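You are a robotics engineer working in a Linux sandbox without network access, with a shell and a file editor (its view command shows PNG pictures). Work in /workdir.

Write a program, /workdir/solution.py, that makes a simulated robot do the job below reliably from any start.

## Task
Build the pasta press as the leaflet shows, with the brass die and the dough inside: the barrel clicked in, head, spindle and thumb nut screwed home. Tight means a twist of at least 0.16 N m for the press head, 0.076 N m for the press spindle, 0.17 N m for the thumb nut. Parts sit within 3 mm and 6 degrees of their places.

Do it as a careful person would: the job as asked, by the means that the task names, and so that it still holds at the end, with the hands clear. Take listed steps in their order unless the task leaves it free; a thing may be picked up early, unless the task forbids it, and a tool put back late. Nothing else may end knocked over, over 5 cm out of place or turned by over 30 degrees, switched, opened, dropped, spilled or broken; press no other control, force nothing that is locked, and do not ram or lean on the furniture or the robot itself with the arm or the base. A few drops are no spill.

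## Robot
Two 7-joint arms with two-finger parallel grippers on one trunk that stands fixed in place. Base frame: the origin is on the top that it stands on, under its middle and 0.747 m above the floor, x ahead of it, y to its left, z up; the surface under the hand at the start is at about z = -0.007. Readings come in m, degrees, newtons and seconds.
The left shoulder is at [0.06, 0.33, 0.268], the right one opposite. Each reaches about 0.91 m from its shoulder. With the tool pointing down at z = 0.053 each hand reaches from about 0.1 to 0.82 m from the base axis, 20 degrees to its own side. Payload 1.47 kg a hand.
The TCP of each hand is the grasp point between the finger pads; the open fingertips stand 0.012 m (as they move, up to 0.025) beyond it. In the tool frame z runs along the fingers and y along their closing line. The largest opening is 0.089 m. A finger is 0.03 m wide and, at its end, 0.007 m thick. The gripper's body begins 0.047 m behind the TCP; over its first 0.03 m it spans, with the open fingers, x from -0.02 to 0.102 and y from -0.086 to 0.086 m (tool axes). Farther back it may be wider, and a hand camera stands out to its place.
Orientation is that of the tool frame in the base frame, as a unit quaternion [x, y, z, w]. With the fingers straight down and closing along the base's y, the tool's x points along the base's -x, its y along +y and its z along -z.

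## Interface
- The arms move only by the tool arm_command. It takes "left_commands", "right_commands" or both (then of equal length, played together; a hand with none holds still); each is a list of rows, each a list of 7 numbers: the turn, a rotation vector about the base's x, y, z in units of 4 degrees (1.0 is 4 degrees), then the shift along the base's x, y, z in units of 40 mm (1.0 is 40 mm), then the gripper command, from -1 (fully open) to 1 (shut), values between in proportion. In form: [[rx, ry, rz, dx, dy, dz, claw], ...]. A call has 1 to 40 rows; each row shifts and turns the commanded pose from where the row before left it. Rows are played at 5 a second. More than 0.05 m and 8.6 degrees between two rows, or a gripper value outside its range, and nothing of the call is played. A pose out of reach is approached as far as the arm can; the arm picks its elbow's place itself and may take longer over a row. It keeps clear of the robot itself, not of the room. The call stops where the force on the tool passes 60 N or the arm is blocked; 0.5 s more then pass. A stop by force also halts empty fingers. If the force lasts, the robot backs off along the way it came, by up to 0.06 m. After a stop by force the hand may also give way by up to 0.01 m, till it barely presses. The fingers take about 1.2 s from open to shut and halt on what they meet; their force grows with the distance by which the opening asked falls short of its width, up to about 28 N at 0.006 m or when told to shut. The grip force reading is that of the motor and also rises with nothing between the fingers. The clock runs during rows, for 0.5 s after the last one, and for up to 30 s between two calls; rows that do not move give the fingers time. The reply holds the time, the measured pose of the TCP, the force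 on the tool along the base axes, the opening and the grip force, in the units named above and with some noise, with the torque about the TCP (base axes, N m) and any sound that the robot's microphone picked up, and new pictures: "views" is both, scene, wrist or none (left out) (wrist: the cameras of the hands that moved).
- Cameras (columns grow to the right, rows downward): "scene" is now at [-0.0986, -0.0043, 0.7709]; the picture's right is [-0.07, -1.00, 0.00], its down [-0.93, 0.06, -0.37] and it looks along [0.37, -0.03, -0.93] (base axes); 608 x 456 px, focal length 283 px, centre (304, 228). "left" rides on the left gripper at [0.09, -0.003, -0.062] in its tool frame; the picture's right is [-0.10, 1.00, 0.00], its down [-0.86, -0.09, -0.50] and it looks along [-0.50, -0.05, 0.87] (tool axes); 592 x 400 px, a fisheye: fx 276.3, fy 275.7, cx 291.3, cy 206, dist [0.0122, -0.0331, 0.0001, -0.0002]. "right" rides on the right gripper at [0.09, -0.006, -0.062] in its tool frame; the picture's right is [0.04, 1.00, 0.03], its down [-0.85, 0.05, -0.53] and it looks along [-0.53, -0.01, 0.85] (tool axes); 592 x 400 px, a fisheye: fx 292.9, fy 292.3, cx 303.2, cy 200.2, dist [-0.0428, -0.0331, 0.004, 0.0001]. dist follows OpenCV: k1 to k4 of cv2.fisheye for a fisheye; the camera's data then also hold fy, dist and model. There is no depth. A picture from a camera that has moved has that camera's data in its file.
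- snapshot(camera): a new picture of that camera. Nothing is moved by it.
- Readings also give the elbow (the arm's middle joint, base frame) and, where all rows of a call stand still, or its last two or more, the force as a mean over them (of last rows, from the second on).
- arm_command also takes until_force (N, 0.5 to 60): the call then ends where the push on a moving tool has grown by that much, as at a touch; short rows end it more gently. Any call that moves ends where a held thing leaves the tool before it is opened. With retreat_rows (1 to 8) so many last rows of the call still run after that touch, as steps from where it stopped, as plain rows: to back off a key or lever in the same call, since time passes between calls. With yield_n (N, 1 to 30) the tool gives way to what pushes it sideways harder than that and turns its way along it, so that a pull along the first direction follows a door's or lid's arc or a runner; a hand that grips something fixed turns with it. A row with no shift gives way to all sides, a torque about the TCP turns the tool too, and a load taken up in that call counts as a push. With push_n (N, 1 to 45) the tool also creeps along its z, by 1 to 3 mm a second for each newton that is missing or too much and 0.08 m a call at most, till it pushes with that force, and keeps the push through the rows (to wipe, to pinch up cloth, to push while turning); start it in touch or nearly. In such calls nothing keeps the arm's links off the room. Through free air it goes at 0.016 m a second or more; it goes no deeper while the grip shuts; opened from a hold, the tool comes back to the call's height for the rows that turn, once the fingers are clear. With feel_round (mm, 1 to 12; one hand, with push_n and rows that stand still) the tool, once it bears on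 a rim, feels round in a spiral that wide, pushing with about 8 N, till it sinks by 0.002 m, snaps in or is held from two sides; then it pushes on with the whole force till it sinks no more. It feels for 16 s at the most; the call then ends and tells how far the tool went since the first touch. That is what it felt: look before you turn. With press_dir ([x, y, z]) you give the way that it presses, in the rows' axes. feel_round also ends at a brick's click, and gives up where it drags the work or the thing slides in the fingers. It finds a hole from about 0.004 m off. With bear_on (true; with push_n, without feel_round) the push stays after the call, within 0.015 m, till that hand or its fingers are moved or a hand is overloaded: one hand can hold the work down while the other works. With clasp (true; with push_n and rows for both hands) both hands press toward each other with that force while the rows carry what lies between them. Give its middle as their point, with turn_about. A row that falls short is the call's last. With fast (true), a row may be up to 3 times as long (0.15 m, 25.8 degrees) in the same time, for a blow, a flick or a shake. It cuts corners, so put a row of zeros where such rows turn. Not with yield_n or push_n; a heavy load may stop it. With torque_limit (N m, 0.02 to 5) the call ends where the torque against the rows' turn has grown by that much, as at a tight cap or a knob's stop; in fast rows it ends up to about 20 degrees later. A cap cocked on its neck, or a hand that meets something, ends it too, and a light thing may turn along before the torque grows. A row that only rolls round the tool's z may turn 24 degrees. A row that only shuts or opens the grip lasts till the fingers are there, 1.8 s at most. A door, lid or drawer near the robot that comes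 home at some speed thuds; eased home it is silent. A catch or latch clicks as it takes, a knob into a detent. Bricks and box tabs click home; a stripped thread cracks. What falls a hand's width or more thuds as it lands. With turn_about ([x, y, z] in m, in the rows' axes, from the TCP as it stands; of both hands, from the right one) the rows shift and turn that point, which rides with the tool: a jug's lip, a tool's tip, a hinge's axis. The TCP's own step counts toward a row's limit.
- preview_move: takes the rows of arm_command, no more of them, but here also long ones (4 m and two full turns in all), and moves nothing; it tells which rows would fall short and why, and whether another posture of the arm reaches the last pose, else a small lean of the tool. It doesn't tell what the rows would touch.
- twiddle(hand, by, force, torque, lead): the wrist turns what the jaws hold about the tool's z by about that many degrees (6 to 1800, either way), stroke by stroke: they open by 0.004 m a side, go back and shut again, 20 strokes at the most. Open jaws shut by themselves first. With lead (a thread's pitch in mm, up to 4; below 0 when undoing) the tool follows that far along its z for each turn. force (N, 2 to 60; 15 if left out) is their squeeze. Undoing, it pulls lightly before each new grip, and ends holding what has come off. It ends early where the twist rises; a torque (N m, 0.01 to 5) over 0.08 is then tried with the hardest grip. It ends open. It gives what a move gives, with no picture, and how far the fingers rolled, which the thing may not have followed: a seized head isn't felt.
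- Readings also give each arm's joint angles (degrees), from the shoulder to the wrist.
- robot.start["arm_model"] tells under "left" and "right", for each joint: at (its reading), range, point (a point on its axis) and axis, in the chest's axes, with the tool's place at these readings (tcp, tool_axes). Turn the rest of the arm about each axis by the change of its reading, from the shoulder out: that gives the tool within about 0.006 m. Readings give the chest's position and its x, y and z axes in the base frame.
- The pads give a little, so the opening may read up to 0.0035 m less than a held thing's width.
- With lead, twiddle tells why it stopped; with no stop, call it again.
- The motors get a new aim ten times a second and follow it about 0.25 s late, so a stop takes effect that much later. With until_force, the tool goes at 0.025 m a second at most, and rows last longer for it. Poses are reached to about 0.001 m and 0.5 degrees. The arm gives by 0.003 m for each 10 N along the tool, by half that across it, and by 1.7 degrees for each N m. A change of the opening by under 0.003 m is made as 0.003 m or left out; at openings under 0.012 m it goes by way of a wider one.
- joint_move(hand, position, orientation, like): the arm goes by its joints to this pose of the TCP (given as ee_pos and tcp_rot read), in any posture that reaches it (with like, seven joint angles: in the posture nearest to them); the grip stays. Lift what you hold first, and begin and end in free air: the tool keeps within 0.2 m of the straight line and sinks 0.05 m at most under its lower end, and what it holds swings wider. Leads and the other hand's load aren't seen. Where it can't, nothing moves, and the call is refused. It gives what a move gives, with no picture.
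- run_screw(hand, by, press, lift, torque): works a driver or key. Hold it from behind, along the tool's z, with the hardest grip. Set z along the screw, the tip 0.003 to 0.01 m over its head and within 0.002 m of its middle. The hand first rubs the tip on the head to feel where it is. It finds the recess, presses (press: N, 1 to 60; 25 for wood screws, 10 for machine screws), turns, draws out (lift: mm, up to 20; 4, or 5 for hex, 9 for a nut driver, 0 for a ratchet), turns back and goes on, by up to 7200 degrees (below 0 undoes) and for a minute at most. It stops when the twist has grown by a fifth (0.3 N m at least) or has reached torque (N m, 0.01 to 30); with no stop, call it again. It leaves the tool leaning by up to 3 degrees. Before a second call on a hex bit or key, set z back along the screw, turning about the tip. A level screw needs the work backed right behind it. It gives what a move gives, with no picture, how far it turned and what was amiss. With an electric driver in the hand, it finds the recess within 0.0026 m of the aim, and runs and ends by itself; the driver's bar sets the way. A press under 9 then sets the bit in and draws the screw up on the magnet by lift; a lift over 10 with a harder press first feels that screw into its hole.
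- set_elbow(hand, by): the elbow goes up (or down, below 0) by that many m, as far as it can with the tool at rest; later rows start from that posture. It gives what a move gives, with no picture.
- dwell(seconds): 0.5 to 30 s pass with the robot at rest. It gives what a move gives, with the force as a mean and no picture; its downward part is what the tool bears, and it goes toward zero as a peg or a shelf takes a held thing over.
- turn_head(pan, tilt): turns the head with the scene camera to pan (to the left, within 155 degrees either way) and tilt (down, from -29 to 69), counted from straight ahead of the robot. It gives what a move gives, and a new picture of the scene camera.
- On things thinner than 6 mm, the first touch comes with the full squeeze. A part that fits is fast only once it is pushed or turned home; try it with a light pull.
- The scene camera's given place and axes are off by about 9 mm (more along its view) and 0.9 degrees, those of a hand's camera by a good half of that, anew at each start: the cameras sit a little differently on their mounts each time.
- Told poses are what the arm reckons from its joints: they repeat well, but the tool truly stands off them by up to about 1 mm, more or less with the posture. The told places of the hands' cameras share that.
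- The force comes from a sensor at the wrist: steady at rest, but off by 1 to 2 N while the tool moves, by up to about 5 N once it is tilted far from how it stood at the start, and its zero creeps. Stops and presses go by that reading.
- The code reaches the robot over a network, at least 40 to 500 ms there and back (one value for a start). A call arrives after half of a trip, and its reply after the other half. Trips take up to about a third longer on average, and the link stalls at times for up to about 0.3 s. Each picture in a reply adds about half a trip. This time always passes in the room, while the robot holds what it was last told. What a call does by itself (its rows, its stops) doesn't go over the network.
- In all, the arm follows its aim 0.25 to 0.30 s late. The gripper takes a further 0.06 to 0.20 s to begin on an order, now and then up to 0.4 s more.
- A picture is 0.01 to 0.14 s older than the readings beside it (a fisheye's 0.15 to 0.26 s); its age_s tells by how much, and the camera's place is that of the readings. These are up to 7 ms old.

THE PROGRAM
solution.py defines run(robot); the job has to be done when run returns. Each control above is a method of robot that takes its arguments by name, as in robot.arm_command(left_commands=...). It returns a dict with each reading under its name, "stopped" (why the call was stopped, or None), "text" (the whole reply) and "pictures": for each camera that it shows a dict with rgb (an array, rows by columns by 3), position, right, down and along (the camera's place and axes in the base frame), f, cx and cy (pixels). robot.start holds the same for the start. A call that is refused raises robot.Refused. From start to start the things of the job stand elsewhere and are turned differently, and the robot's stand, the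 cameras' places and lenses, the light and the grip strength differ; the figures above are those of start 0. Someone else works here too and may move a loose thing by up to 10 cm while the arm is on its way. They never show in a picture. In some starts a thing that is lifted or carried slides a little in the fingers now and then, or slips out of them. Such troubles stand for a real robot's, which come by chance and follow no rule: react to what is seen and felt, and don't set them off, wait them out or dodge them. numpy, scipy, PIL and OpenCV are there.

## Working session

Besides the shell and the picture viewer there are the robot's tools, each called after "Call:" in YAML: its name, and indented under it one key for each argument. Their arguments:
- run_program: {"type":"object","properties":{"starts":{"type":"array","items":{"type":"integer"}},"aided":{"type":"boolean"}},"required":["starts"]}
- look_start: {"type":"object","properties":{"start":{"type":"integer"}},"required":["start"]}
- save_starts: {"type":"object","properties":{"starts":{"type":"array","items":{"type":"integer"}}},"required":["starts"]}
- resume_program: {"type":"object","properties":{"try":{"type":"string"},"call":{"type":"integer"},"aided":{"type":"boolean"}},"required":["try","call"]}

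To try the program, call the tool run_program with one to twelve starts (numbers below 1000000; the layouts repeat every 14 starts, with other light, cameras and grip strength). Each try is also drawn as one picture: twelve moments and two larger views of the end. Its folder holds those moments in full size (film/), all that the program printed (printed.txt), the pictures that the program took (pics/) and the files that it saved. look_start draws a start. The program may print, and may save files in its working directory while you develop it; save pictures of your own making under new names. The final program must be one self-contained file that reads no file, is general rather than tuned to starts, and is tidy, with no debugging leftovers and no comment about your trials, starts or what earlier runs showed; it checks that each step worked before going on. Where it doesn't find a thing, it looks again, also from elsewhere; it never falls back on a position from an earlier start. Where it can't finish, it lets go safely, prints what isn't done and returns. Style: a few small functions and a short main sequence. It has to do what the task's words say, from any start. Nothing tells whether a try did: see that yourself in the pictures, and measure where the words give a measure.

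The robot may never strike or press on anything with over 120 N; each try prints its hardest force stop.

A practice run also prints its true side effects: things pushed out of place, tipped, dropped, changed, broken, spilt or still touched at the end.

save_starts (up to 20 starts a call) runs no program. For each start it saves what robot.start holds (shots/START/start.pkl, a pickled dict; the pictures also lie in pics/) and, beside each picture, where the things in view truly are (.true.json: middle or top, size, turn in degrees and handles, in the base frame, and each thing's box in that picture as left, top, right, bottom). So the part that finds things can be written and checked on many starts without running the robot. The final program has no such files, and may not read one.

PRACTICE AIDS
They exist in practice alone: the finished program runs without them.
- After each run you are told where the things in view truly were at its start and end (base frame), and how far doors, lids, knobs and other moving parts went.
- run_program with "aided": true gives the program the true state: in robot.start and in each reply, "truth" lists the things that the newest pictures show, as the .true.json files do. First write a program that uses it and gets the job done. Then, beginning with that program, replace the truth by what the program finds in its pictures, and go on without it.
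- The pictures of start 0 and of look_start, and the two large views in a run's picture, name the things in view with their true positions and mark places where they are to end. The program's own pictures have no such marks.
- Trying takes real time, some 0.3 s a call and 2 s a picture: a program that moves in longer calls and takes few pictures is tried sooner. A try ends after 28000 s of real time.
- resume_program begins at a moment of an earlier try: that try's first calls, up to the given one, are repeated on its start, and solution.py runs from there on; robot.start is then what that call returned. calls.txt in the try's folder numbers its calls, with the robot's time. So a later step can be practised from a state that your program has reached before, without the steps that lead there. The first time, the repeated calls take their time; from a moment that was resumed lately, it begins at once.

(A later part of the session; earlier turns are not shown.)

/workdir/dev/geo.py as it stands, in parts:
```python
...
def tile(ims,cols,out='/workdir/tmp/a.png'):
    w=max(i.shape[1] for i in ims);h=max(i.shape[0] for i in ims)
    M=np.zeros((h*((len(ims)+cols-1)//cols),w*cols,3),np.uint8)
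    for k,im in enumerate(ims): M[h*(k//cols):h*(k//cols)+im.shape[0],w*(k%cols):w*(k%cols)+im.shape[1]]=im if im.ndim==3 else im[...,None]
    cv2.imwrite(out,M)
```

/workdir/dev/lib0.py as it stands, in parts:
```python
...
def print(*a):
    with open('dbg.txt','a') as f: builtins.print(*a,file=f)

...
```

```bash
cd /workdir && cat src/10_geometry.py src/30_vision.py && cat dev/env.py && cat tmp/t2.py
```

```text
"""Builds the pasta press: barrel, brass die, dough, piston, head, spindle, crank, thumb nut.

Lengths are in millimetres and angles in degrees; a pose is a 4 x 4 matrix in the base frame.
"""
from dataclasses import dataclass
from itertools import product

import cv2
import numpy as np
from numpy.linalg import inv, norm
from scipy.optimize import least_squares


class Trouble(Exception):
    """A step did not go as intended."""


# ---------------------------------------------------------------- geometry

def frame(shift=(0, 0, 0), turn=(0, 0, 0)):
    """The pose with this origin and this rotation vector."""
    pose = np.eye(4)
    pose[:3, :3] = cv2.Rodrigues(np.radians(np.array(turn, float)))[0]
    pose[:3, 3] = shift
    return pose


def stance(place=(0, 0, 0), heading=0, lean=0):
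    """The pose whose x points to a heading and whose z leans that way."""
    return frame(place, (0, 0, heading)) @ frame(turn=(0, lean, 0))


def raised(pose, by):
    return frame((0, 0, by)) @ pose


def carry(pose, points):
    return np.asarray(points) @ pose[:3, :3].T + pose[:3, 3]


def turn_of(pose):
    return np.degrees(cv2.Rodrigues(pose[:3, :3])[0].ravel())


def bearing(vector):
    return np.degrees(np.arctan2(vector[1], vector[0]))


def wrapped(angle, period=360):
    return (angle + period / 2) % period - period / 2


def line(start, end):
    """Points along an edge, and the edge's direction at each."""
    along = np.subtract(end, start, dtype=float)
    count = int(np.clip(norm(along) / 3, 3, 12))
    points = start + np.outer((np.arange(count) + 1) / (count + 1), along)
    return np.c_[points, np.tile(along / norm(along), (count, 1))]


@dataclass
class Tube:
    """An upright cylinder, hollow if it has a bore."""
    radius: float
    foot: float
    top: float
    bore: float = 0
    x: float = 0
    y: float = 0

    def distance(self, p):
        r = np.hypot(p[..., 0] - self.x, p[..., 1] - self.y)
        side = np.maximum(r - self.radius, self.bore - r) if self.bore else r - self.radius
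        return corner(side, np.maximum(p[..., 2] - self.top, self.foot - p[..., 2]))

    def edges(self, eye):
        for r, z in product(filter(None, (self.radius, self.bore)), (self.foot, self.top)):
            a = np.linspace(0, 2 * np.pi, 12 + int(r), endpoint=False)
            c, s = np.cos(a), np.sin(a)
            yield np.stack([self.x + r * c, self.y + r * s, z + 0 * a, -s, c, 0 * a], 1)
        toward = complex(eye[0] - self.x, eye[1] - self.y)
        for side in (-1, 1) * bool(abs(toward) > self.radius):
            a = np.angle(toward) + side * np.arccos(self.radius / abs(toward))
            x, y = self.x + self.radius * np.cos(a), self.y + self.radius * np.sin(a)
            yield line((x, y, self.foot), (x, y, self.top))


@dataclass
class Box:
    """A block that lies along x, evenly about y = 0."""
    back: float
    front: float
    half: float
    foot: float
    top: float

    def distance(self, p):
        side = corner(np.maximum(p[..., 0] - self.front, self.back - p[..., 0]),
                      abs(p[..., 1]) - self.half)
        return corner(side, np.maximum(p[..., 2] - self.top, self.foot - p[..., 2]))

    def edges(self, eye):
        ends = list(product((self.back, self.front), (-self.half, self.half), (self.foot, self.top)))
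        for i, bit in product(range(8), (1, 2, 4)):
            if not i & bit:
                yield line(ends[i], ends[i | bit])


def corner(a, b):
    """Joins the signed distances to two faces that meet at a right angle."""
    return np.hypot(np.maximum(a, 0), np.maximum(b, 0)) + np.minimum(np.maximum(a, b), 0)


def distance(shape, points):
    return np.min([solid.distance(points) for solid in shape], axis=0)


def outline(shape, eye, cover=()):
    """The edge points of a shape that can be seen from the eye, with their directions."""
    edges = np.vstack([edge for solid in shape for edge in solid.edges(eye)])
    rays = eye - edges[:, :3]
    rays /= norm(rays, axis=1, keepdims=True)
    steps = edges[:, None, :3] + rays[:, None] * np.geomspace(1, 130, 28)[:, None]
    seen = edges[distance([*shape, *cover], steps).min(1) > -0.05]
    return seen[:, :3], seen[:, 3:]


# ---------------------------------------------------------------- seeing

class View:
    """A picture, its lens, and the edges in it."""

    def __init__(self, picture, mount=np.eye(4)):
        self.lens = picture
        told = np.eye(4)
        told[:3, :3] = np.transpose([picture[axis] for axis in ('right', 'down', 'along')])
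        self.pose = frame(1000 * np.array(picture['position']), turn_of(told)) @ mount
        self.rgb = cv2.GaussianBlur(np.float32(picture['rgb']), None, 0.9)
        dy, dx = np.gradient(self.rgb, axis=(0, 1))
        energy = (dx * dx + dy * dy).sum(2)
        self.grain = np.sqrt(np.percentile(energy[self.rgb.max(2) > 25], 40)) + 0.3
        doubled = np.dstack([(dx * dx - dy * dy).sum(2), 2 * (dx * dy).sum(2)])
        self.grains = doubled / np.float32(energy + (2.5 * self.grain) ** 2)[..., None]

    def project(self, points):
        """Pixels (column + row * 1j) of points in the camera's own frame."""
        lens, side = self.lens, points[..., 0] + 1j * points[..., 1]
        angle = np.arctan2(abs(side), points[..., 2]).clip(0, 1.4)
        if 'dist' in lens:
            radius = angle * np.polyval([*lens['dist'][::-1], 1], angle ** 2)
        else:
            radius = np.tan(angle)
        side = side * radius / (abs(side) + 1e-9)
        return (lens['f'] * side.real + lens['cx'] - 0.5
                + 1j * (lens.get('fy', lens['f']) * side.imag + lens['cy'] - 0.5))

    def trace(self, local, shape, cover=()):
        """Visible edge points of a shape at a pose in the camera's frame, their pixels and normals."""
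        points, along = outline(shape, inv(local)[:3, 3], cover)
        pixels = self.project(carry(local, points))
        normals = 1j * (self.project(carry(local, points + along)) - pixels)
        return points, pixels, normals / (abs(normals) + 1e-9)


def sample(image, pixels):
    pixels = np.atleast_2d(pixels)
    return cv2.remap(image, np.float32(pixels.real), np.float32(pixels.imag), cv2.INTER_LINEAR)


def sized(scale):
    return np.diag([scale, scale, scale, 1])


def nearest_edges(view, pixels, normals, reach):
    """Where the picture has an edge near each pixel, and how far to trust it."""
    steps = np.arange(-reach - 1, reach + 1.1, 0.5)
    colours = sample(view.rgb, pixels[:, None] + normals[:, None] * steps)
    slope = norm(colours[:, 2:] - colours[:, :-2], axis=2)
    before, here, after, steps = slope[:, :-2], slope[:, 1:-1], slope[:, 2:], steps[2:-2]
    merit = ((here >= before) & (here > after)) * here ** 2 / (here ** 2 + (5 * view.grain) ** 2)
    best = np.arange(len(pixels)), (merit * np.exp(-(steps / reach) ** 2)).argmax(1)
    bend = np.minimum(before[best] - 2 * here[best] + after[best], -1e-6)
    offset = steps[best[1]] + (0.25 * (before[best] - after[best]) / bend).clip(-0.5, 0.5)
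    return pixels + normals * offset, merit[best]


def fit(shape, pose, views, slack, reach=4, cover=()):
    """Draws a shape's outline onto the edges in the views.

    slack tells how far each number may change: the shift and the turn in the shape's own axes,
    then perhaps its size and the shift and the turn of the camera on its mount.
    Gives the pose, the camera's correction and the share of the outline that lies on edges.
    """
    slack = np.r_[slack, np.zeros(13 - len(slack))]
    free = np.flatnonzero(slack)

    def unpack(numbers):
        x = np.zeros(13)
        x[free] = numbers * slack[free]
        return pose @ frame(x[:3], x[3:6]) @ sized(1 + x[6]), frame(x[7:10], x[10:])

    def misses(numbers):
        placed, mount = unpack(numbers)
        return np.concatenate([
            ((view.project(carry(inv(view.pose @ mount) @ placed, points)) - found) / normals).real
            for view, points, normals, found, _ in matches])

    numbers = np.zeros(len(free))
    for span in np.geomspace(reach, 1, 8):
        placed, mount = unpack(numbers)
        matches = []
        for view in views:
            local = inv(view.pose @ mount) @ placed
            points, pixels, normals = view.trace(local, shape, cover)
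            width = max(2, round(span * view.lens['f'] / norm(local[:3, 3])))
            matches.append((view, points, normals, *nearest_edges(view, pixels, normals, width)))
        trust = np.concatenate([match[-1] for match in matches])
        miss = misses(numbers)
        slopes = np.transpose([misses(numbers + 0.001 * e) - miss for e in np.eye(len(free))]) * 1000
        step = 0 * numbers
        for _ in range(5):
            weights = trust / (1 + (4 * (miss + slopes @ step) / width) ** 2)
            step = -np.linalg.solve(slopes.T * weights @ slopes + np.eye(len(free)),
                                    slopes.T @ (weights * miss) + numbers)
        numbers = numbers + step
    return *unpack(numbers), np.mean(np.sqrt(trust) / (1 + (2 * misses(numbers) / width) ** 4))


import pickle,time,sys,glob,os,copy
for f in sorted(glob.glob('/workdir/src/[0-9]*.py')): exec(compile(open(f).read(),f,'exec'))
np.set_printoptions(precision=2,suppress=True,linewidth=200)
sys.path.insert(0,'/workdir/dev'); from geo import tile
def draw(view,shape,pose,cover=(),k=3,pad=12,size=None,text=''):
    pts,px,n=view.trace(inv(view.pose)@pose,shape,cover)
    x0,y0=int(max(px.real.min()-pad,0)),int(max(px.imag.min()-pad,0))
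    im=view.lens['rgb'][y0:int(px.imag.max()+pad),x0:int(px.real.max()+pad),::-1]
    if im.size==0: return np.zeros((10,10,3),np.uint8)
    if size: k=size/max(im.shape[:2])
    im=cv2.resize(im,None,fx=k,fy=k,interpolation=cv2.INTER_CUBIC)
    for p in px: cv2.circle(im,(int((p.real-x0+.5)*k),int((p.imag-y0+.5)*k)),1,(0,255,0),-1)
    im=im[::-1,::-1].copy() if 'dist' in view.lens else im
    cv2.putText(im,text,(2,12),0,.45,(0,255,255),1)
    return im
def dims(make,p0,obs,cover=(),w=3,its=6):
    """make(p)->shape; obs: list of (view,pose). Gauss-Newton on the dimensions."""
    p=np.array(p0,float)
    for it in range(its):
        J=[];R=[];W=[]
        for v,pose in obs:
            local=inv(v.pose)@pose; eye=inv(local)[:3,3]
            al=lambda q: np.vstack([e for s in make(q) for e in s.edges(eye)])[:,:3]
            A=al(p); pts,px,n=v.trace(local,make(p),cover)
            idx=norm(A[None]-pts[:,None],axis=2).argmin(1)
            f,t=nearest_edges(v,px,n,w)
            cols=[]
            for e in np.eye(len(p)):
                B=al(p+1e-4*e)
                cols.append(((v.project(carry(local,B[idx]))-px)/n).real*1e4 if len(B)==len(A) else 0*t)
            J.append(np.transpose(cols));R.append(((px-f)/n).real);W.append(t)
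        J=np.vstack(J);R=np.concatenate(R);W=np.concatenate(W)/(1+(R/(1.5 if it<3 else .7))**2)
        H=J.T*W@J; p-=np.linalg.solve(H+.3*np.eye(len(p)),J.T@(W*R))
    return p
exec(open('/workdir/dev/env.py').read())
np.set_printoptions(precision=2,suppress=True,linewidth=200)
L=pickle.load(open('/workdir/runs/004_start8/log.pkl','rb')); cal=pickle.load(open('/workdir/tmp/cal8.pkl','rb'))
M=[Tube(4.9,14.9,15.1,0,20+x*51.85,y*51.85) for x in(-1,1) for y in(-1,1)]+[Tube(33.7,100.1,124.8,22.85)]
REST=[Box(-43,83,63,0,10),Tube(13,11,120,0,58),Box(30,58,10,100,120)]
rng=np.random.default_rng(0)
for h,idx in(('right',(1,2,3,7,8,10)),('left',(31,32,33,37,38,39))):
    fix,P=cal[h]; mount=frame(fix[:3]*1000,np.degrees(fix[3:]))
    pose=stance((190.8,-41.5,-5.5) if h=='right' else (191.3,-40.6,-5.5),-6.5)@sized(1.044)
    views=[View(L[i]['pictures'][h],mount) for i in range(idx[0],idx[0]+10)]
    print(dims(lambda p:[Box(20-p[0],20+p[0],p[0],p[1],p[2]),Tube(p[3],p[4],p[5],0,p[6]),Tube(p[7],p[8],p[8]+.1,0,p[6])],[63,0,10,13,25,119,58,20,11],[(v,pose) for v in views],M))
    for k in range(5):
        views=[View(L[i]['pictures'][h]) for i in idx]
        pose=stance((191+rng.normal()*3,-41+rng.normal()*3,-5+rng.normal()*3),-6+rng.normal()*3)@sized(1.044+rng.normal()*.04); mount=np.eye(4)
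        for shape,cov,reach in ((M+REST,(),14),(M,REST,6),(M,REST,4),(M,REST,2)):
            pose,m,q=fit(shape,pose,views,[10,10,10,0,0,5,.05,5,5,5,.5,.5,.5],reach,cov)
            for v in views: v.pose=v.pose@m
            mount=mount@m; print('%.3f %.2f'%(norm(pose[:,0]),q),end=' | ')
        print(h,pose[:3,3],'%.2f'%bearing(pose[:,0]),mount[:3,3],turn_of(mount))
```

```bash
cd /workdir && cat dev/lib0.py dev/lib1.py && cat dev/e13.py
```

```text
import numpy as np, pickle
from scipy.spatial.transform import Rotation as Rot
np.set_printoptions(precision=4, suppress=True, linewidth=200)
import builtins
def print(*a):
    with open('dbg.txt','a') as f: builtins.print(*a,file=f)

def down(yaw, pitch=0):
    return Rot.from_euler('z', yaw, degrees=True) * Rot.from_euler('y', pitch, degrees=True) * Rot.from_quat([0, 1, 0, 0])

class Dev:
    def __init__(s, robot):
        s.robot = robot; s.r = robot.start; s.log = []; s.claw = {}
        for h in ('left', 'right'):
            s.claw[h] = 1 if s.r[h + '_finger_force'] > 5 else 1 - 2 * s.r[h + '_gripper_width'] / 0.0889
        s.n = 0
    def pos(s, h): return np.array(s.r[h + '_ee_pos'])
    def rot(s, h): return Rot.from_quat(s.r[h + '_tcp_rot'])
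    def yaw(s, h):
        x = -s.rot(h).as_matrix()[:, 0]
        return np.degrees(np.arctan2(x[1], x[0]))
    def show(s, h, r, tag=''):
        s.r = r; s.n += 1
        r['tag'] = tag; s.log.append(r)
        extra = [l for l in r['text'].split('\n') if not l.startswith(('hardest', 'left_', 'right_', 'chest', 'head pan', 'time', h + ' joints allow'))]
        print(s.n, tag, h, 't', r['time'], 'p', r[h + '_ee_pos'], 'yaw %.1f' % s.yaw(h), 'F', r.get(h + '_mean force', r[h + '_ft_force']), 'T', r[h + '_torque'], 'w', r[h + '_gripper_width'], r[h + '_finger_force'], 'q', ' '.join('%d' % v for v in r[h + '_joint angles']), extra or '')
        return r
    def cmd(s, h, rows, tag='', **kw):
        return s.show(h, s.robot.arm_command(**{h + '_commands': [[float(v) for v in row] for row in rows]}, **kw), tag)
    def go(s, h, p, R=None, claw=None, step=0.03, still=2, tag='', **kw):
        if claw is not None: s.claw[h] = claw
        c = float(np.clip(s.claw[h], -1, 1))
        d = np.array(p) - s.pos(h)
        w = np.zeros(3) if R is None else np.degrees((R * s.rot(h).inv()).as_rotvec())
        n = int(max(np.linalg.norm(d) / step, np.linalg.norm(w) / 7)) + 1
        rows = [list(w / 4 / n) + list(d / 0.04 / n) + [c]] * n + [[0] * 6 + [c]] * still
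        while len(rows) > 40:
            s.cmd(h, rows[:30]); rows = rows[30:]
        return s.cmd(h, rows, tag, **kw)
    def fine(s, h, p, R=None, **kw):
        s.go(h, p, R)
        return s.go(h, p, R, **kw)
    def tr(s, name, cam='scene'):
        t = s.truth(s.snap(cam)).get(name)
        print('   TRUE', name, t and (t['centre'], t['yaw'], t['tilt'], t['foot_top_z']))
        return t
    def rel(s, h, d, **kw): return s.go(h, s.pos(h) + d, **kw)
    def grip(s, h, width, **kw):
        s.claw[h] = float(np.clip(1 - 2 * width / 0.0889, -1, 1))
        return s.cmd(h, [[0] * 6 + [s.claw[h]]] * 3, 'grip', **kw)
    def jm(s, h, p, R, like=None, tag='jm'):
        kw = {} if like is None else {'like': [float(v) for v in like]}
        try:
            return s.show(h, s.robot.joint_move(hand=h, position=[float(v) for v in p], orientation=[float(v) for v in R.as_quat()], **kw), tag)
        except s.robot.Refused as e:
            print('refused', tag, e)
    def snap(s, cam, tag=''):
        r = s.robot.snapshot(camera=cam)
        r2 = dict(s.r); r2.update(r); r2['tag'] = tag; s.log.append(r2)
        return r2
    def truth(s, r=None):
        return {t['name']: t for t in (r or s.r).get('truth', [])}
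    def save(s): pickle.dump(s.log, open('log.pkl', 'wb'))
    def view(s, h, target, yaw, pitch, ahead, tag=''):
        R = down(yaw, pitch)
        return s.go(h, np.array(target) - R.apply([0, 0, ahead]), R, views='wrist', still=3, tag=tag)

def run(robot):
    d = Dev(robot)
    try: main(d)
    finally: d.save()

SH = {'left': np.array([0.06, 0.33, 0.268]), 'right': np.array([0.06, -0.33, 0.268])}
def wrap(a): return (a + 180) % 360 - 180
def tip(w): return 0.055*np.sqrt(1-((w/2-0.009)/0.055)**2)-0.030
def polar(h, p):
    v = np.array(p) - SH[h]
    return np.degrees(np.arctan2(v[1], v[0])), np.hypot(v[0], v[1])
def cart(h, az, r, z): return np.array([SH[h][0] + r * np.cos(np.radians(az)), SH[h][1] + r * np.sin(np.radians(az)), z])
def planar(h, p, yaw, flip=0):
    az, r = polar(h, p)
    x, z = r + (0.076 if flip else -0.076), p[2] + 0.247 - 0.268
    a, b, c = 0.2977, 0.3512, np.hypot(x, z)
    up = np.arctan2(x, z) - np.arccos(np.clip((a * a + c * c - b * b) / (2 * a * c), -1, 1))
    j2 = np.degrees(up) - 10.16
    j4 = np.degrees(np.arccos(np.clip((a * a + b * b - c * c) / (2 * a * b), -1, 1))) - 10.16 - 12.75
    sg = 1 if h == 'right' else -1
    return np.array([sg * az, j2, 0, 180 - j4, flip, (j4 - j2) * (-1 if flip else 1), sg * wrap(az - yaw - (0 if flip else 180))])
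def fk(robot, h, q):
    m = robot.start['arm_model'][h]; p = np.array(m['tcp']); R = Rot.from_matrix(np.array(m['tool_axes']).T)
    for i in range(6, -1, -1):
        T = Rot.from_rotvec(np.array(m['axis'][i]) * (q[i] - m['at'][i]), degrees=True)
        p = T.apply(p - m['point'][i]) + m['point'][i]; R = T * R
    return p + robot.start['chest position'], R
def gojoints(d, h, q, n):
    q0 = np.array(d.r[h + '_joint angles'])
    for t in np.linspace(0, 1, n + 1)[1:]:
        qq = q0 + t * (q - q0); print('   want', qq.round())
        d.jm(h, *fk(d.robot, h, qq), like=qq)
def path_rows(h, pts, claw=-0.2):
    # pts: (pos, yaw(unwrapped), pitch)
    rows = []
    for (p0, y0, t0), (p1, y1, t1) in zip(pts, pts[1:]):
        a0, r0 = polar(h, p0); a1, r1 = polar(h, p1)
        n = int(max(abs(a1 - a0) / 20, abs(y1 - y0) / 60)) + 1
        P = [(cart(h, a0 + t * (a1 - a0), r0 + t * (r1 - r0), p0[2] + t * (p1[2] - p0[2])), down(y0 + t * (y1 - y0), t0 + t * (t1 - t0))) for t in np.linspace(0, 1, n + 1)]
        rows += [[float(v) for v in (*((B[1] * A[1].inv()).as_rotvec(degrees=True) / 4), *((B[0] - A[0]) / 0.04), claw)] for A, B in zip(P, P[1:])]
    return rows
import cv2
from scipy.optimize import least_squares
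def fk2(robot,h,q):
    m = robot.start['arm_model'][h]; p = np.array(m['tcp']); R = np.array(m['tool_axes']).T
    for i in range(6, -1, -1):
        T = cv2.Rodrigues(np.array(m['axis'][i]) * np.radians(q[i] - m['at'][i]))[0]
        p = T @ (p - m['point'][i]) + m['point'][i]; R = T @ R
    return p + robot.start['chest position'], R
def ik(robot,h,p,R):
    M=R.as_matrix(); az,r=polar(h,p); yaw=np.degrees(np.arctan2(-M[1,0],-M[0,0]))
    q0=planar(h,cart(h,az,max(r,.25),p[2]),yaw)
    def f(q):
        a,B=fk2(robot,h,q); return np.r_[(a-p)*3,(B-M).ravel(),q[2]*.01]
    return least_squares(f,q0).x
def jgo(d,h,p,R,tag='jm'):
    q=ik(d.robot,h,np.array(p),R); print('  want',q.round())
    return d.jm(h,p,R,like=q,tag=tag)
def prev(d,h,poses,claw):
    P=[(d.pos(h),d.rot(h))]+poses
    rows=[[float(v) for v in (*((B[1] * A[1].inv()).as_rotvec(degrees=True) / 4), *((B[0] - A[0]) / 0.04), claw)] for A, B in zip(P, P[1:])]
    return d.robot.preview_move(**{h+'_commands':rows})['text']
S=1.044; Z=-0.0055; RING={'left':np.array([0.1913,-0.0406]),'right':np.array([0.1908,-0.0415])}; TOP=Z+0.167*S
def at(pt,R,w): return np.array(pt)-R.apply([0,0,tip(w)])
def pick(d,h,xy,z,yaw,tilt,w,close=0):
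    R=down(yaw,tilt)
    d.grip(h,w+0.016)
    jgo(d,h,at((*xy,0.2),R,w),R)
    r=d.go(h,at((*xy,Z+z+0.02),R,w),R,until_force=6); assert not r['stopped']
    d.fine(h,at((*xy,Z+z),R,w),R,views='wrist',tag='pre')
    d.grip(h,close,views='wrist')
    d.go(h,at((*xy,0.21),R,w),R)
def drop(d,h,name,below,yaw,tilt,w,off=(0,0),feel=True):
    R=down(yaw,tilt)
    jgo(d,h,at((*RING[h],TOP+below+0.03),R,w),R)
    d.fine(h,at((*(RING[h]+off),TOP+below+0.004),R,w),R,views='wrist',tag='over')
    r=d.rel(h,(0,0,-below-0.006),step=0.002,until_force=3,views='wrist',tag='in')
    if feel: d.cmd(h,[[0]*6+[d.claw[h]]]*5,push_n=6,feel_round=4,press_dir=[0,0,-1],views='wrist',tag='feel')
    d.rel(h,(0,0,0.002))
    d.grip(h,w+0.008,views='wrist')
    d.rel(h,(0,0,0.05),views='wrist',tag='after')
    d.tr(name,h)
def main(d):
    h='right'
    xy=(0.229,-0.271); w=0.026; az,r=polar(h,(*xy,0)); R=down(az+180,-8)
    d.rel(h,(0,0,0.03))
    d.grip(h,0.042)
    jgo(d,h,at((*xy,0.32),R,w),R)
    d.go(h,at((*xy,0.02),R,w),R,until_force=6,tag='down')
    d.fine(h,at((*xy,Z+0.004),R,w),R)
    d.grip(h,0)
    d.go(h,at((*xy,0.32),R,w),R)
    R=down(-118,-8)
    jgo(d,h,at((*RING[h],0.32),R,w),R)
    d.fine(h,at((*(RING[h]+0.0015),0.27),R,w),R,views='wrist',tag='over')
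    d.rel(h,(0,0,-0.02),step=0.002,until_force=3,views='wrist',tag='in')
    t=d.tr('thumb nut',h)
    if t['foot_top_z'][0]>0.258:
        d.cmd(h,[[0]*6+[1]]*5,push_n=4,feel_round=3,press_dir=[0,0,-1],tag='feel')
        d.tr('thumb nut',h)
    d.rel(h,(0,0,0.004),step=0.001,until_force=4,tag='pull')
    d.grip(h,0.036)
    d.fine(h,(*RING[h],0.255+0.004+0.025),down(-118),views='wrist',tag='up')
    for i in range(5):
        r=d.show(h,d.robot.twiddle(hand=h,by=1800,force=15,torque=.26,lead=1.15),'tw')
        d.tr('thumb nut',h); d.tr('press crank',h)
        if 'stopped:' in r['text']: break
    d.rel(h,(0,0,0.05),views='wrist',tag='after')
```

View /workdir/start0/pics/000_scene.png

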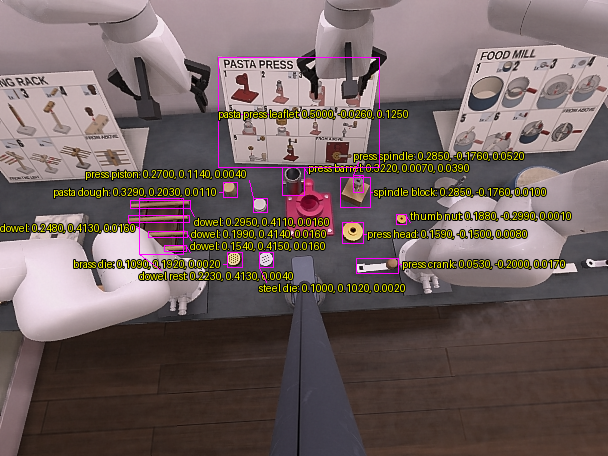

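```bash
cd /workdir && cat dev/geo.py | head -60; cat tmp/logm.py; cat tmp/dbg.sh; cat tmp/top.py; ls shots/0 shots/0/pics; python3 -c "
import pickle
s=pickle.load(open('shots/0/start.pkl','rb'))
print(s.keys()); print(s['arm_model']['left']); print({k:v for k,v in s['pictures']['left'].items() if k!='rgb'})
"; head -c 1500 shots/0/pics/*scene*.true.json
```

```text
import numpy as np, cv2, pickle
from scipy.spatial.transform import Rotation as Rot
from scipy.optimize import least_squares
np.set_printoptions(precision=4, suppress=True, linewidth=200)
class Cam:
    def __init__(s,p,fix=np.zeros(6)):
        s.p=p; R=Rot.from_matrix(np.array([p['right'],p['down'],p['along']]).T).as_matrix()
        s.R=R@Rot.from_rotvec(fix[3:6]).as_matrix(); s.t=p['position']+R@fix[:3]; s.rgb=p['rgb']
        s.fs=1+(fix[6] if len(fix)>6 else 0)
    def proj(s,X):
        c=(np.asarray(X)-s.t)@s.R; p=s.p
        if 'dist' not in p: return np.stack([p['f']*c[...,0]/c[...,2]+p['cx'],p['f']*c[...,1]/c[...,2]+p['cy']],-1)-0.5
        r=np.hypot(c[...,0],c[...,1])+1e-12; th=np.arctan2(r,c[...,2]); k=p['dist']
        d=s.fs*th*(1+k[0]*th**2+k[1]*th**4+k[2]*th**6+k[3]*th**8)/r
        return np.stack([p['f']*d*c[...,0]+p['cx'],p['fy']*d*c[...,1]+p['cy']],-1)-0.5
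    def ray(s,uv):
        p=s.p;K=np.array([[p['f'],0,p['cx']-.5],[0,p['fy'],p['cy']-.5],[0,0,1]])
        n=cv2.fisheye.undistortPoints(np.array(uv,float).reshape(-1,1,2),K,np.array(p['dist'])).reshape(-1,2)
        d=np.c_[n,np.ones(len(n))]@s.R.T; return d/np.linalg.norm(d,axis=1)[:,None]
    def at(s,uv,z):
        d=s.ray(uv); return s.t+d*((z-s.t[2])/d[:,2])[:,None]
    def plane(s,c,ex,ey,half,res):
        g=np.arange(-half,half+res/2,res); U,V=np.meshgrid(g,-g)
        uv=s.proj(np.array(c)+U[...,None]*np.array(ex)+V[...,None]*np.array(ey)).astype(np.float32)
        return cv2.remap(s.rgb,uv[...,0],uv[...,1],cv2.INTER_CUBIC)
def grid(im,half,res,step):
    im=im[...,::-1].copy(); n=im.shape[0]; o=im.copy()
    for v in np.arange(-np.floor(half/step)*step,half+1e-9,step):
        k=int(round((v+half)/res)); cv2.line(o,(k,0),(k,n),(255,255,0),1); cv2.line(o,(0,k),(n,k),(255,255,0),1)
    im=cv2.addWeighted(im,.7,o,.3,0)
    for v in np.arange(-np.floor(half/step)*step,half+1e-9,step):
        k=int(round((v+half)/res))
        cv2.putText(im,'%d'%round(v*1000),(k-8,12),0,.4,(0,255,255),1); cv2.putText(im,'%d'%round(-v*1000),(2,k+4),0,.4,(0,255,255),1)
    return im
def tile(ims,cols,out='/workdir/tmp/a.png'):
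    w=max(i.shape[1] for i in ims);h=max(i.shape[0] for i in ims)
    M=np.zeros((h*((len(ims)+cols-1)//cols),w*cols,3),np.uint8)
    for k,im in enumerate(ims): M[h*(k//cols):h*(k//cols)+im.shape[0],w*(k%cols):w*(k%cols)+im.shape[1]]=im if im.ndim==3 else im[...,None]
    cv2.imwrite(out,M)
import sys,pickle,numpy as np,cv2
# logm.py run out cols scale tagregex [crop x0,y0,x1,y1]
import re
run,out,cols,sc,rx=sys.argv[1],sys.argv[2],int(sys.argv[3]),float(sys.argv[4]),sys.argv[5]
L=pickle.load(open(f'/workdir/runs/{run}/log.pkl','rb'))
ims=[]
for i,r in enumerate(L):
    for c,p in r.get('pictures',{}).items():
        nm=f"{i}_{r.get('tag','')}_{c}"
        if re.search(rx,nm):
            im=p['rgb'][...,::-1]
            if c!='scene': im=im[::-1,::-1]
            if len(sys.argv)>6:
                x0,y0,x1,y1=map(int,sys.argv[6].split(','));im=im[y0:y1,x0:x1]
            im=cv2.resize(np.ascontiguousarray(im),None,fx=sc,fy=sc,interpolation=cv2.INTER_CUBIC if sc>1 else cv2.INTER_AREA)
            cv2.putText(im,nm,(3,14),0,0.5,(0,255,255),1); ims.append(im)
w=max(i.shape[1] for i in ims);h=max(i.shape[0] for i in ims)
M=np.zeros((h*((len(ims)+cols-1)//cols),w*cols,3),np.uint8)
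for k,im in enumerate(ims): M[h*(k//cols):h*(k//cols)+im.shape[0],w*(k%cols):w*(k%cols)+im.shape[1]]=im
cv2.imwrite(out,M); print(M.shape)
grep -v want /workdir/runs/$1*/dbg.txt | grep -v '^[0-9]*  \(left\|right\)' | sed 's/; the commanded pose[^"'"'"']*//; s/ q [-0-9 ]*/ /; s/stopped in row//' | sed "s/: the force on the tool changed by.*/ TOUCH/" | cut -c1-${2:-330}
import sys; sys.path.insert(0,'/workdir/dev')
from geo import *
import json,glob
ims=[]
for s in range(14):
    st=pickle.load(open(f'/workdir/shots/{s}/start.pkl','rb'))
    T={}
    for f in glob.glob(f'/workdir/shots/{s}/pics/*.true.json'):
        j=json.load(open(f))
        for t in (j if isinstance(j,list) else j.get('things',j)): T[t['name']]=t
    L=T['pasta press leaflet']; a=np.radians(L['yaw']+90)
    ex=np.array([np.cos(a),np.sin(a),0]); ey=np.array([-ex[1],ex[0],0])
    c=np.array(L['centre']); c[2]=0; 
    sh=np.array([.06,.33,0])-c; el=np.array(st['left_elbow'])-c
    print(s,L['centre'],L['yaw'],L['size'],'shoulderL',(sh@ex).round(3),'elbow',(el@ex).round(3), st['left_ee_pos'],st['right_ee_pos'])
    im=Cam(st['pictures']['scene']).plane(c-.2*ex,-ey,ex,.48,.002)
    im=grid(im,.48,.002,.1)[50:420]; cv2.putText(im,str(s),(40,25),0,.8,(0,255,255),2); ims.append(im)
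tile(ims,4)
shots/0:
pics
start.pkl

shots/0/pics:
000_left.json
000_left.png
000_left.true.json
000_right.json
000_right.png
000_right.true.json
000_scene.json
000_scene.png
000_scene.true.json
dict_keys(['stopped', 'text', 'time', 'left_ee_pos', 'left_tcp_rot', 'left_ft_force', 'left_torque', 'left_gripper_width', 'left_finger_force', 'left_joint angles', 'left_elbow', 'right_ee_pos', 'right_tcp_rot', 'right_ft_force', 'right_torque', 'right_gripper_width', 'right_finger_force', 'right_joint angles', 'right_elbow', 'chest position', 'chest axes', 'head pan, tilt', 'pictures', 'arm_model'])
{'at': [63.7, -42.0, -25.76, 126.97, -17.01, 91.99, -136.73], 'range': [[-175.0, 175.0], [-116.0, 118.0], [-175.0, 175.0], [-3.0, 181.0], [-175.0, 175.0], [-95.0, 178.0], [-175.0, 175.0]], 'point': [[0.06, 0.33, 0.0], [0.06, 0.33, 0.0], [-0.0269, 0.5058, 0.2178], [0.0092, 0.4844, 0.2494], [0.2716, 0.2675, 0.3353], [0.2716, 0.2675, 0.3353], [0.327, 0.2154, 0.2383]], 'axis': [[0.0, 0.0, -1.0], [0.8965, 0.443, 0.0], [0.2965, -0.5999, -0.7431], [0.6643, 0.6886, -0.2908], [-0.7265, 0.6863, -0.0345], [0.6867, 0.727, 0.0015], [-0.0009, -0.0012, 1.0]], 'slides': [False, False, False, False, False, False, False], 'tcp': [0.3271, 0.2156, 0.0885], 'tool_axes': [[-1.0, 0.0017, -0.0009], [0.0017, 1.0, 0.0012], [0.0009, 0.0012, -1.0]]}
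{'position': array([0.2379, 0.2129, 0.4193]), 'right': array([0.1007, 0.9949, 0.0028]), 'down': array([ 0.8595, -0.0885,  0.5034]), 'along': array([ 0.5011, -0.0483, -0.8641]), 'f': 276.3, 'cx': 291.3, 'cy': 206.0, 'fy': 275.7, 'dist': array([ 0.0122, -0.0331,  0.0001, -0.0002]), 'model': 'fisheye', 'age_s': 0.198}
{"time_s": 0.0, "things": [{"name": "brass die", "centre": [0.109, 0.192, 0.002], "size": [0.038, 0.038, 0.017], "yaw": -119.0, "tilt": 0, "foot_top_z": [-0.007, 0.01], "box": [227, 252, 242, 267]}, {"name": "pasta dough", "centre": [0.329, 0.203, 0.011], "size": [0.036, 0.036, 0.036], "yaw": -66.0, "tilt": 0, "foot_top_z": [-0.007, 0.03], "box": [223, 182, 237, 197]}, {"name": "press piston", "centre": [0.27, 0.114, 0.004], "size": [0.038, 0.038, 0.021], "yaw": -62.0, "tilt": 0, "foot_top_z": [-0.007, 0.015], "box": [253, 198, 267, 212]}, {"name": "press crank", "centre": [0.053, -0.2, 0.017], "size": [0.104, 0.025, 0.048], "yaw": -90.0, "tilt": 0, "foot_top_z": [-0.007, 0.041], "box": [356, 258, 398, 273]}, {"name": "press barrel", "centre": [0.322, 0.007, 0.039], "size": [0.066, 0.046, 0.09], "yaw": -89.0, "tilt": 0, "foot_top_z": [-0.007, 0.084], "box": [282, 167, 304, 195]}, {"name": "press head", "centre": [0.159, -0.15, 0.008], "size": [0.055, 0.055, 0.03], "yaw": -77.0, "tilt": 0, "foot_top_z": [-0.007, 0.023], "box": [342, 222, 363, 243]}, {"name": "press spindle", "centre": [0.285, -0.176, 0.052], "size": [0.028, 0.028, 0.104], "yaw": -122.0, "tilt": 0, "foot_top_z": [0.0, 0.104], "box": [353, 175, 363, 192]}, {"name": "thumb nut", "centre": [0.188, -0.299, 0.001], "size": [0.027, 0.027, 0.016], "yaw": -53.0, "tilt": 0, "foot_top_z": [-0.007, 0.009], "box": [396, 214, 406, 224]}, {"name": "pasta press leaflet", "centre": [0.5, -0.026, 0.125], "size":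 [0.416, 0.191, 
```

Call:
save_starts:
  starts: [100,101,102,103,104,105,106,107,108,109,110,111,112,113,114,115,116,117,118,119]

```text
shots/100: start.pkl, pics/000_scene.true.json, pics/000_right.true.json, pics/000_left.true.json
shots/101: start.pkl, pics/000_scene.true.json, pics/000_right.true.json, pics/000_left.true.json
shots/102: start.pkl, pics/000_scene.true.json, pics/000_right.true.json, pics/000_left.true.json
shots/103: start.pkl, pics/000_scene.true.json, pics/000_right.true.json, pics/000_left.true.json
shots/104: start.pkl, pics/000_scene.true.json, pics/000_right.true.json, pics/000_left.true.json
shots/105: start.pkl, pics/000_scene.true.json, pics/000_right.true.json, pics/000_left.true.json
shots/106: start.pkl, pics/000_scene.true.json, pics/000_right.true.json, pics/000_left.true.json
shots/107: start.pkl, pics/000_scene.true.json, pics/000_right.true.json, pics/000_left.true.json
shots/108: start.pkl, pics/000_scene.true.json, pics/000_right.true.json, pics/000_left.true.json
shots/109: start.pkl, pics/000_scene.true.json, pics/000_right.true.json, pics/000_left.true.json
shots/110: start.pkl, pics/000_scene.true.json, pics/000_right.true.json, pics/000_left.true.json
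shots/111: start.pkl, pics/000_scene.true.json, pics/000_right.true.json, pics/000_left.true.json
shots/112: start.pkl, pics/000_scene.true.json, pics/000_right.true.json, pics/000_left.true.json
shots/113: start.pkl, pics/000_scene.true.json, pics/000_right.true.json, pics/000_left.true.json
shots/114: start.pkl, pics/000_scene.true.json, pics/000_right.true.json, pics/000_left.true.json
shots/115: start.pkl, pics/000_scene.true.json, pics/000_right.true.json, pics/000_left.true.json
shots/116: start.pkl, pics/000_scene.true.json, pics/000_right.true.json, pics/000_left.true.json
shots/117: start.pkl, pics/000_scene.true.json, pics/000_right.true.json, pics/000_left.true.json
shots/118: start.pkl, pics/000_scene.true.json, pics/000_right.true.json, pics/000_left.true.json
shots/119: start.pkl, pics/000_scene.true.json, pics/000_right.true.json, pics/000_left.true.json
```

Call:
save_starts:
  starts: [120,121,122,123,124,125,126,127,128,129,130,131,132,133,134,135,136,137,138,139]

```text
shots/120: start.pkl, pics/000_scene.true.json, pics/000_right.true.json, pics/000_left.true.json
shots/121: start.pkl, pics/000_scene.true.json, pics/000_right.true.json, pics/000_left.true.json
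shots/122: start.pkl, pics/000_scene.true.json, pics/000_right.true.json, pics/000_left.true.json
shots/123: start.pkl, pics/000_scene.true.json, pics/000_right.true.json, pics/000_left.true.json
shots/124: start.pkl, pics/000_scene.true.json, pics/000_right.true.json, pics/000_left.true.json
shots/125: start.pkl, pics/000_scene.true.json, pics/000_right.true.json, pics/000_left.true.json
shots/126: start.pkl, pics/000_scene.true.json, pics/000_right.true.json, pics/000_left.true.json
shots/127: start.pkl, pics/000_scene.true.json, pics/000_right.true.json, pics/000_left.true.json
shots/128: start.pkl, pics/000_scene.true.json, pics/000_right.true.json, pics/000_left.true.json
shots/129: start.pkl, pics/000_scene.true.json, pics/000_right.true.json, pics/000_left.true.json
shots/130: start.pkl, pics/000_scene.true.json, pics/000_right.true.json, pics/000_left.true.json
shots/131: start.pkl, pics/000_scene.true.json, pics/000_right.true.json, pics/000_left.true.json
shots/132: start.pkl, pics/000_scene.true.json, pics/000_right.true.json, pics/000_left.true.json
shots/133: start.pkl, pics/000_scene.true.json, pics/000_right.true.json, pics/000_left.true.json
shots/134: start.pkl, pics/000_scene.true.json, pics/000_right.true.json, pics/000_left.true.json
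shots/135: start.pkl, pics/000_scene.true.json, pics/000_right.true.json, pics/000_left.true.json
shots/136: start.pkl, pics/000_scene.true.json, pics/000_right.true.json, pics/000_left.true.json
shots/137: start.pkl, pics/000_scene.true.json, pics/000_right.true.json, pics/000_left.true.json
shots/138: start.pkl, pics/000_scene.true.json, pics/000_right.true.json, pics/000_left.true.json
shots/139: start.pkl, pics/000_scene.true.json, pics/000_right.true.json, pics/000_left.true.json
```

Call:
save_starts:
  starts: [141,145,146,150,152,153,155,159,160,164,166,167,169,173,174,178,180,181,194,195]

```text
shots/141: start.pkl, pics/000_scene.true.json, pics/000_right.true.json, pics/000_left.true.json
shots/145: start.pkl, pics/000_scene.true.json, pics/000_right.true.json, pics/000_left.true.json
shots/146: start.pkl, pics/000_scene.true.json, pics/000_right.true.json, pics/000_left.true.json
shots/150: start.pkl, pics/000_scene.true.json, pics/000_right.true.json, pics/000_left.true.json
shots/152: start.pkl, pics/000_scene.true.json, pics/000_right.true.json, pics/000_left.true.json
shots/153: start.pkl, pics/000_scene.true.json, pics/000_right.true.json, pics/000_left.true.json
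shots/155: start.pkl, pics/000_scene.true.json, pics/000_right.true.json, pics/000_left.true.json
shots/159: start.pkl, pics/000_scene.true.json, pics/000_right.true.json, pics/000_left.true.json
shots/160: start.pkl, pics/000_scene.true.json, pics/000_right.true.json, pics/000_left.true.json
shots/164: start.pkl, pics/000_scene.true.json, pics/000_right.true.json, pics/000_left.true.json
shots/166: start.pkl, pics/000_scene.true.json, pics/000_right.true.json, pics/000_left.true.json
shots/167: start.pkl, pics/000_scene.true.json, pics/000_right.true.json, pics/000_left.true.json
shots/169: start.pkl, pics/000_scene.true.json, pics/000_right.true.json, pics/000_left.true.json
shots/173: start.pkl, pics/000_scene.true.json, pics/000_right.true.json, pics/000_left.true.json
shots/174: start.pkl, pics/000_scene.true.json, pics/000_right.true.json, pics/000_left.true.json
shots/178: start.pkl, pics/000_scene.true.json, pics/000_right.true.json, pics/000_left.true.json
shots/180: start.pkl, pics/000_scene.true.json, pics/000_right.true.json, pics/000_left.true.json
shots/181: start.pkl, pics/000_scene.true.json, pics/000_right.true.json, pics/000_left.true.json
shots/194: start.pkl, pics/000_scene.true.json, pics/000_right.true.json, pics/000_left.true.json
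shots/195: start.pkl, pics/000_scene.true.json, pics/000_right.true.json, pics/000_left.true.json
```

```bash
cd /workdir && cat >> dev/env.py <<'EOF'
import json
STARTS=sorted((int(d) for d in os.listdir('/workdir/shots')),key=lambda s:(s%14,s))
def shot(s):
    st=pickle.load(open(f'/workdir/shots/{s}/start.pkl','rb')); T={}
    for f in glob.glob(f'/workdir/shots/{s}/pics/*.true.json'):
        for t in json.load(open(f))['things']: T[t['name']]=t
    return st,T
EOF
cat > tmp/t3.py <<'EOF'
exec(open('/workdir/dev/env.py').read())
names=['press barrel','brass die','steel die','pasta dough','press piston','press head','press spindle','press crank','thumb nut']
others=set()
for s in STARTS:
    st,T=shot(s)
    others|=set(T)-set(names)
    tl=[(n,t['tilt']) for n,t in T.items() if n in names and t['tilt']]
    if tl: print(s,'TILT',tl)
    if s%14 in (0,1,12,13,9): print(s%14,s,' '.join('%4d,%4d'%(T[n]['centre'][0]*1e3,T[n]['centre'][1]*1e3) if n in T else '    -    ' for n in names), T.get('press crank',{}).get('yaw'),T.get('press spindle',{}).get('yaw'),T.get('spindle block',{}).get('yaw'), np.round(st['left_ee_pos'],2), np.round(st['right_ee_pos'],2),st['head pan, tilt'])
print(others)
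EOF
python3 tmp/t3.py
```

```text
0 0  322,   7  109, 192  100, 102  329, 203  270, 114  159,-150  285,-176   53,-200  188,-299 -90.0 -122.0 -122.0 [0.33 0.22 0.36] [ 0.38 -0.11  0.32] [-4.0, 68.1]
0 14  322,   7  109, 192     -      329, 203  270, 114  159,-150  285,-176   53,-200  188,-299 -90.0 -122.0 -122.0 [0.41 0.21 0.39] [ 0.37 -0.13  0.39] [-13.7, 68.7]
0 28  322,   7  109, 191  100, 102  329, 203  270, 114  159,-150  285,-176   53,-200  187,-299 -90.0 -122.0 -122.0 [0.35 0.18 0.33] [ 0.36 -0.15  0.37] [-6.0, 68.0]
0 112  322,   7  109, 192     -      329, 203  270, 114  159,-150  285,-176   53,-200  188,-299 -90.0 -122.0 -122.0 [0.42 0.19 0.38] [ 0.38 -0.08  0.31] [0.9, 63.5]
0 126  322,   7  109, 192  100, 102  329, 203  270, 114  159,-150  285,-176   53,-200  188,-299 -90.0 -122.0 -122.0 [0.34 0.19 0.34] [ 0.43 -0.18  0.3 ] [1.9, 68.7]
1 1  404, 327  426, 126  480, 180  296, 342  431, 247  638, 262  600, 458  710, 399  511, 496 25.0 17.0 17.0 [0.37 0.4  0.35] [ 0.43 -0.33  0.35] [26.6, 56.2]
1 113  404, 327  426, 126  480, 180  296, 342  431, 247  638, 262  600, 458  710, 399  511, 496 25.0 17.0 17.0 [0.37 0.46 0.33] [ 0.43 -0.33  0.33] [22.2, 51.2]
1 127  404, 327  426, 126     -      296, 342  431, 247  638, 262  600, 458  710, 399  511, 496 25.0 17.0 None [0.33 0.47 0.38] [ 0.55 -0.33  0.36] [22.5, 40.2]
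1 141  404, 327  426, 126     -      296, 342  431, 247  638, 262  600, 458  710, 399  511, 496 25.0 17.0 17.0 [0.35 0.43 0.36] [ 0.55 -0.33  0.36] [29.4, 49.0]
1 155  404, 327  426, 126     -      296, 342  431, 247  638, 262  600, 458  710, 399  511, 496 25.0 17.0 17.0 [0.42 0.44 0.37] [ 0.33 -0.33  0.36] [27.8, 48.7]
1 169  404, 327  426, 126     -      296, 342  431, 247  638, 262  600, 458  710, 399  511, 496 25.0 17.0 17.0 [0.36 0.53 0.36] [ 0.55 -0.33  0.36] [23.9, 55.6]
9 9  101,  28   60, 193     -      227, 108  167, 130   92, -71  256,-161  117,-186  171,-273 -92.0 -64.0 -64.0 [0.37 0.27 0.35] [ 0.32 -0.03  0.37] [-2.8, 70.0]
9 107  101,  28   60, 193     -      227, 108  167, 130   92, -71  256,-161  117,-186  171,-273 -92.0 -64.0 -64.0 [0.37 0.28 0.35] [ 0.38 -0.08  0.3 ] [2.2, 70.2]
9 121  101,  28   60, 193     -      227, 108  167, 130   92, -71  256,-161  117,-186  171,-273 -92.0 -64.0 -64.0 [0.4  0.34 0.32] [ 0.39 -0.04  0.31] [-10.6, 70.6]
9 135  101,  28   60, 193     -      227, 108  167, 130   92, -71  256,-161  117,-186  171,-273 -92.0 -64.0 -64.0 [0.38 0.26 0.34] [ 0.38 -0.09  0.34] [9.3, 66.0]
12 12  510, 279  397, 121  438, 218  317, 375  348, 309  554, 487  515, 562  636, 440  467, 520 22.0 48.0 48.0 [0.45 0.47 0.32] [ 0.55 -0.33  0.32] [28.4, 41.8]
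12 110  510, 279  397, 121     -      317, 375  348, 309  554, 487  515, 562  636, 440  467, 520 22.0 48.0 48.0 [0.38 0.53 0.37] [ 0.43 -0.33  0.37] [26.9, 53.2]
12 124  510, 279  397, 121     -      317, 375  348, 309  554, 487  515, 562  636, 440  467, 520 22.0 48.0 48.0 [0.33 0.49 0.38] [ 0.55 -0.33  0.36] [25.7, 43.6]
12 138  510, 279  397, 121     -      317, 375  348, 309  554, 487  515, 562  636, 440  467, 520 22.0 48.0 48.0 [0.44 0.48 0.38] [ 0.67 -0.33  0.22] [9.1, 41.9]
12 152  510, 279  397, 121     -      317, 375  348, 309  554, 487  515, 562  636, 440  467, 520 22.0 48.0 48.0 [0.36 0.55 0.37] [ 0.33 -0.33  0.36] [22.9, 52.9]
12 166  510, 279  397, 121     -      317, 375  348, 309  554, 487  515, 562  636, 440  467, 520 22.0 48.0 48.0 [0.4  0.5  0.39] [ 0.67 -0.33  0.22] [25.3, 52.5]
12 180  510, 279  397, 121  438, 218  317, 375  348, 309  554, 487  515, 562  636, 440  467, 520 22.0 48.0 48.0 [0.38 0.51 0.29] [ 0.55 -0.33  0.29] [36.3, 42.9]
12 194  510, 279  397, 121  438, 218  317, 375  348, 309  554, 487  515, 562  636, 440  467, 520 22.0 48.0 48.0 [0.43 0.47 0.3 ] [ 0.43 -0.33  0.3 ] [26.7, 55.7]
13 13  227,-243  177, -73     -      258,-152   91,-159  187,-507  285,-456   54,-484  156,-607 -89.0 -107.0 None [ 0.46 -0.03  0.29] [ 0.07 -0.73  0.35] [-48.3, 61.9]
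13 111  227,-243  177, -73     -      258,-152   91,-159  187,-507  285,-456   54,-484  156,-607 -89.0 -107.0 None [ 0.46 -0.03  0.34] [ 0.07 -0.73  0.37] [-53.6, 62.4]
13 125  227,-243  177, -73     -      258,-152   91,-159  187,-507  285,-456   54,-484  156,-607 -89.0 -107.0 None [ 0.46 -0.01  0.33] [ 0.07 -0.73  0.36] [-41.8, 65.0]
13 139  227,-243  177, -73     -      258,-152   91,-159  187,-507  285,-456   54,-484  156,-607 -89.0 -107.0 None [ 0.32 -0.05  0.37] [ 0.07 -0.73  0.36] [-45.9, 62.2]
13 153  227,-243  177, -73     -      258,-152   91,-159  187,-507  285,-456   54,-484  156,-607 -89.0 -107.0 None [ 0.32 -0.05  0.37] [ 0.07 -0.73  0.36] [-65.1, 59.5]
13 167  227,-243  177, -73     -      258,-152   91,-159  187,-507  285,-456   54,-484  156,-607 -89.0 -107.0 None [ 0.46 -0.03  0.29] [ 0.07 -0.73  0.31] [-37.5, 63.8]
13 181  227,-243  177, -73     -      258,-152   91,-159  186,-507  285,-456   54,-484  156,-607 -89.0 -107.0 None [ 0.39 -0.05  0.31] [ 0.07 -0.73  0.39] [-43.9, 62.2]
13 195  227,-243  177, -73     -      258,-152   91,-159  187,-507  285,-456   54,-484  156,-607 -89.0 -107.0 None [ 0.32 -0.04  0.39] [ 0.07 -0.73  0.39] [-61.7, 68.8]
{'mill paddle', 'dowel rest', 'spindle block', 'drying rack leaflet', 'rack knob', 'dowel', 'blue crock', 'pasta press leaflet', 'sieve disk', 'cross bar', 'rack head'}
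```

```bash
cd /workdir && cat > tmp/t4.py <<'EOF'
exec(open('/workdir/dev/env.py').read())
ims=[]
for s in map(int,sys.argv[1:]):
    st,T=shot(s)
    for c in ('scene','left','right'):
        im=st['pictures'][c]['rgb'][...,::-1]
        if c!='scene': im=im[::-1,::-1]
        im=cv2.resize(im,(304,216),interpolation=cv2.INTER_AREA); cv2.putText(im,f'{s} {c}',(3,14),0,.5,(0,255,255),1); ims.append(im)
tile(ims,6)
EOF
python3 tmp/t4.py 127 145 150 138 110 166 104 146 111 153 102 109
```

```text
(no output)
```

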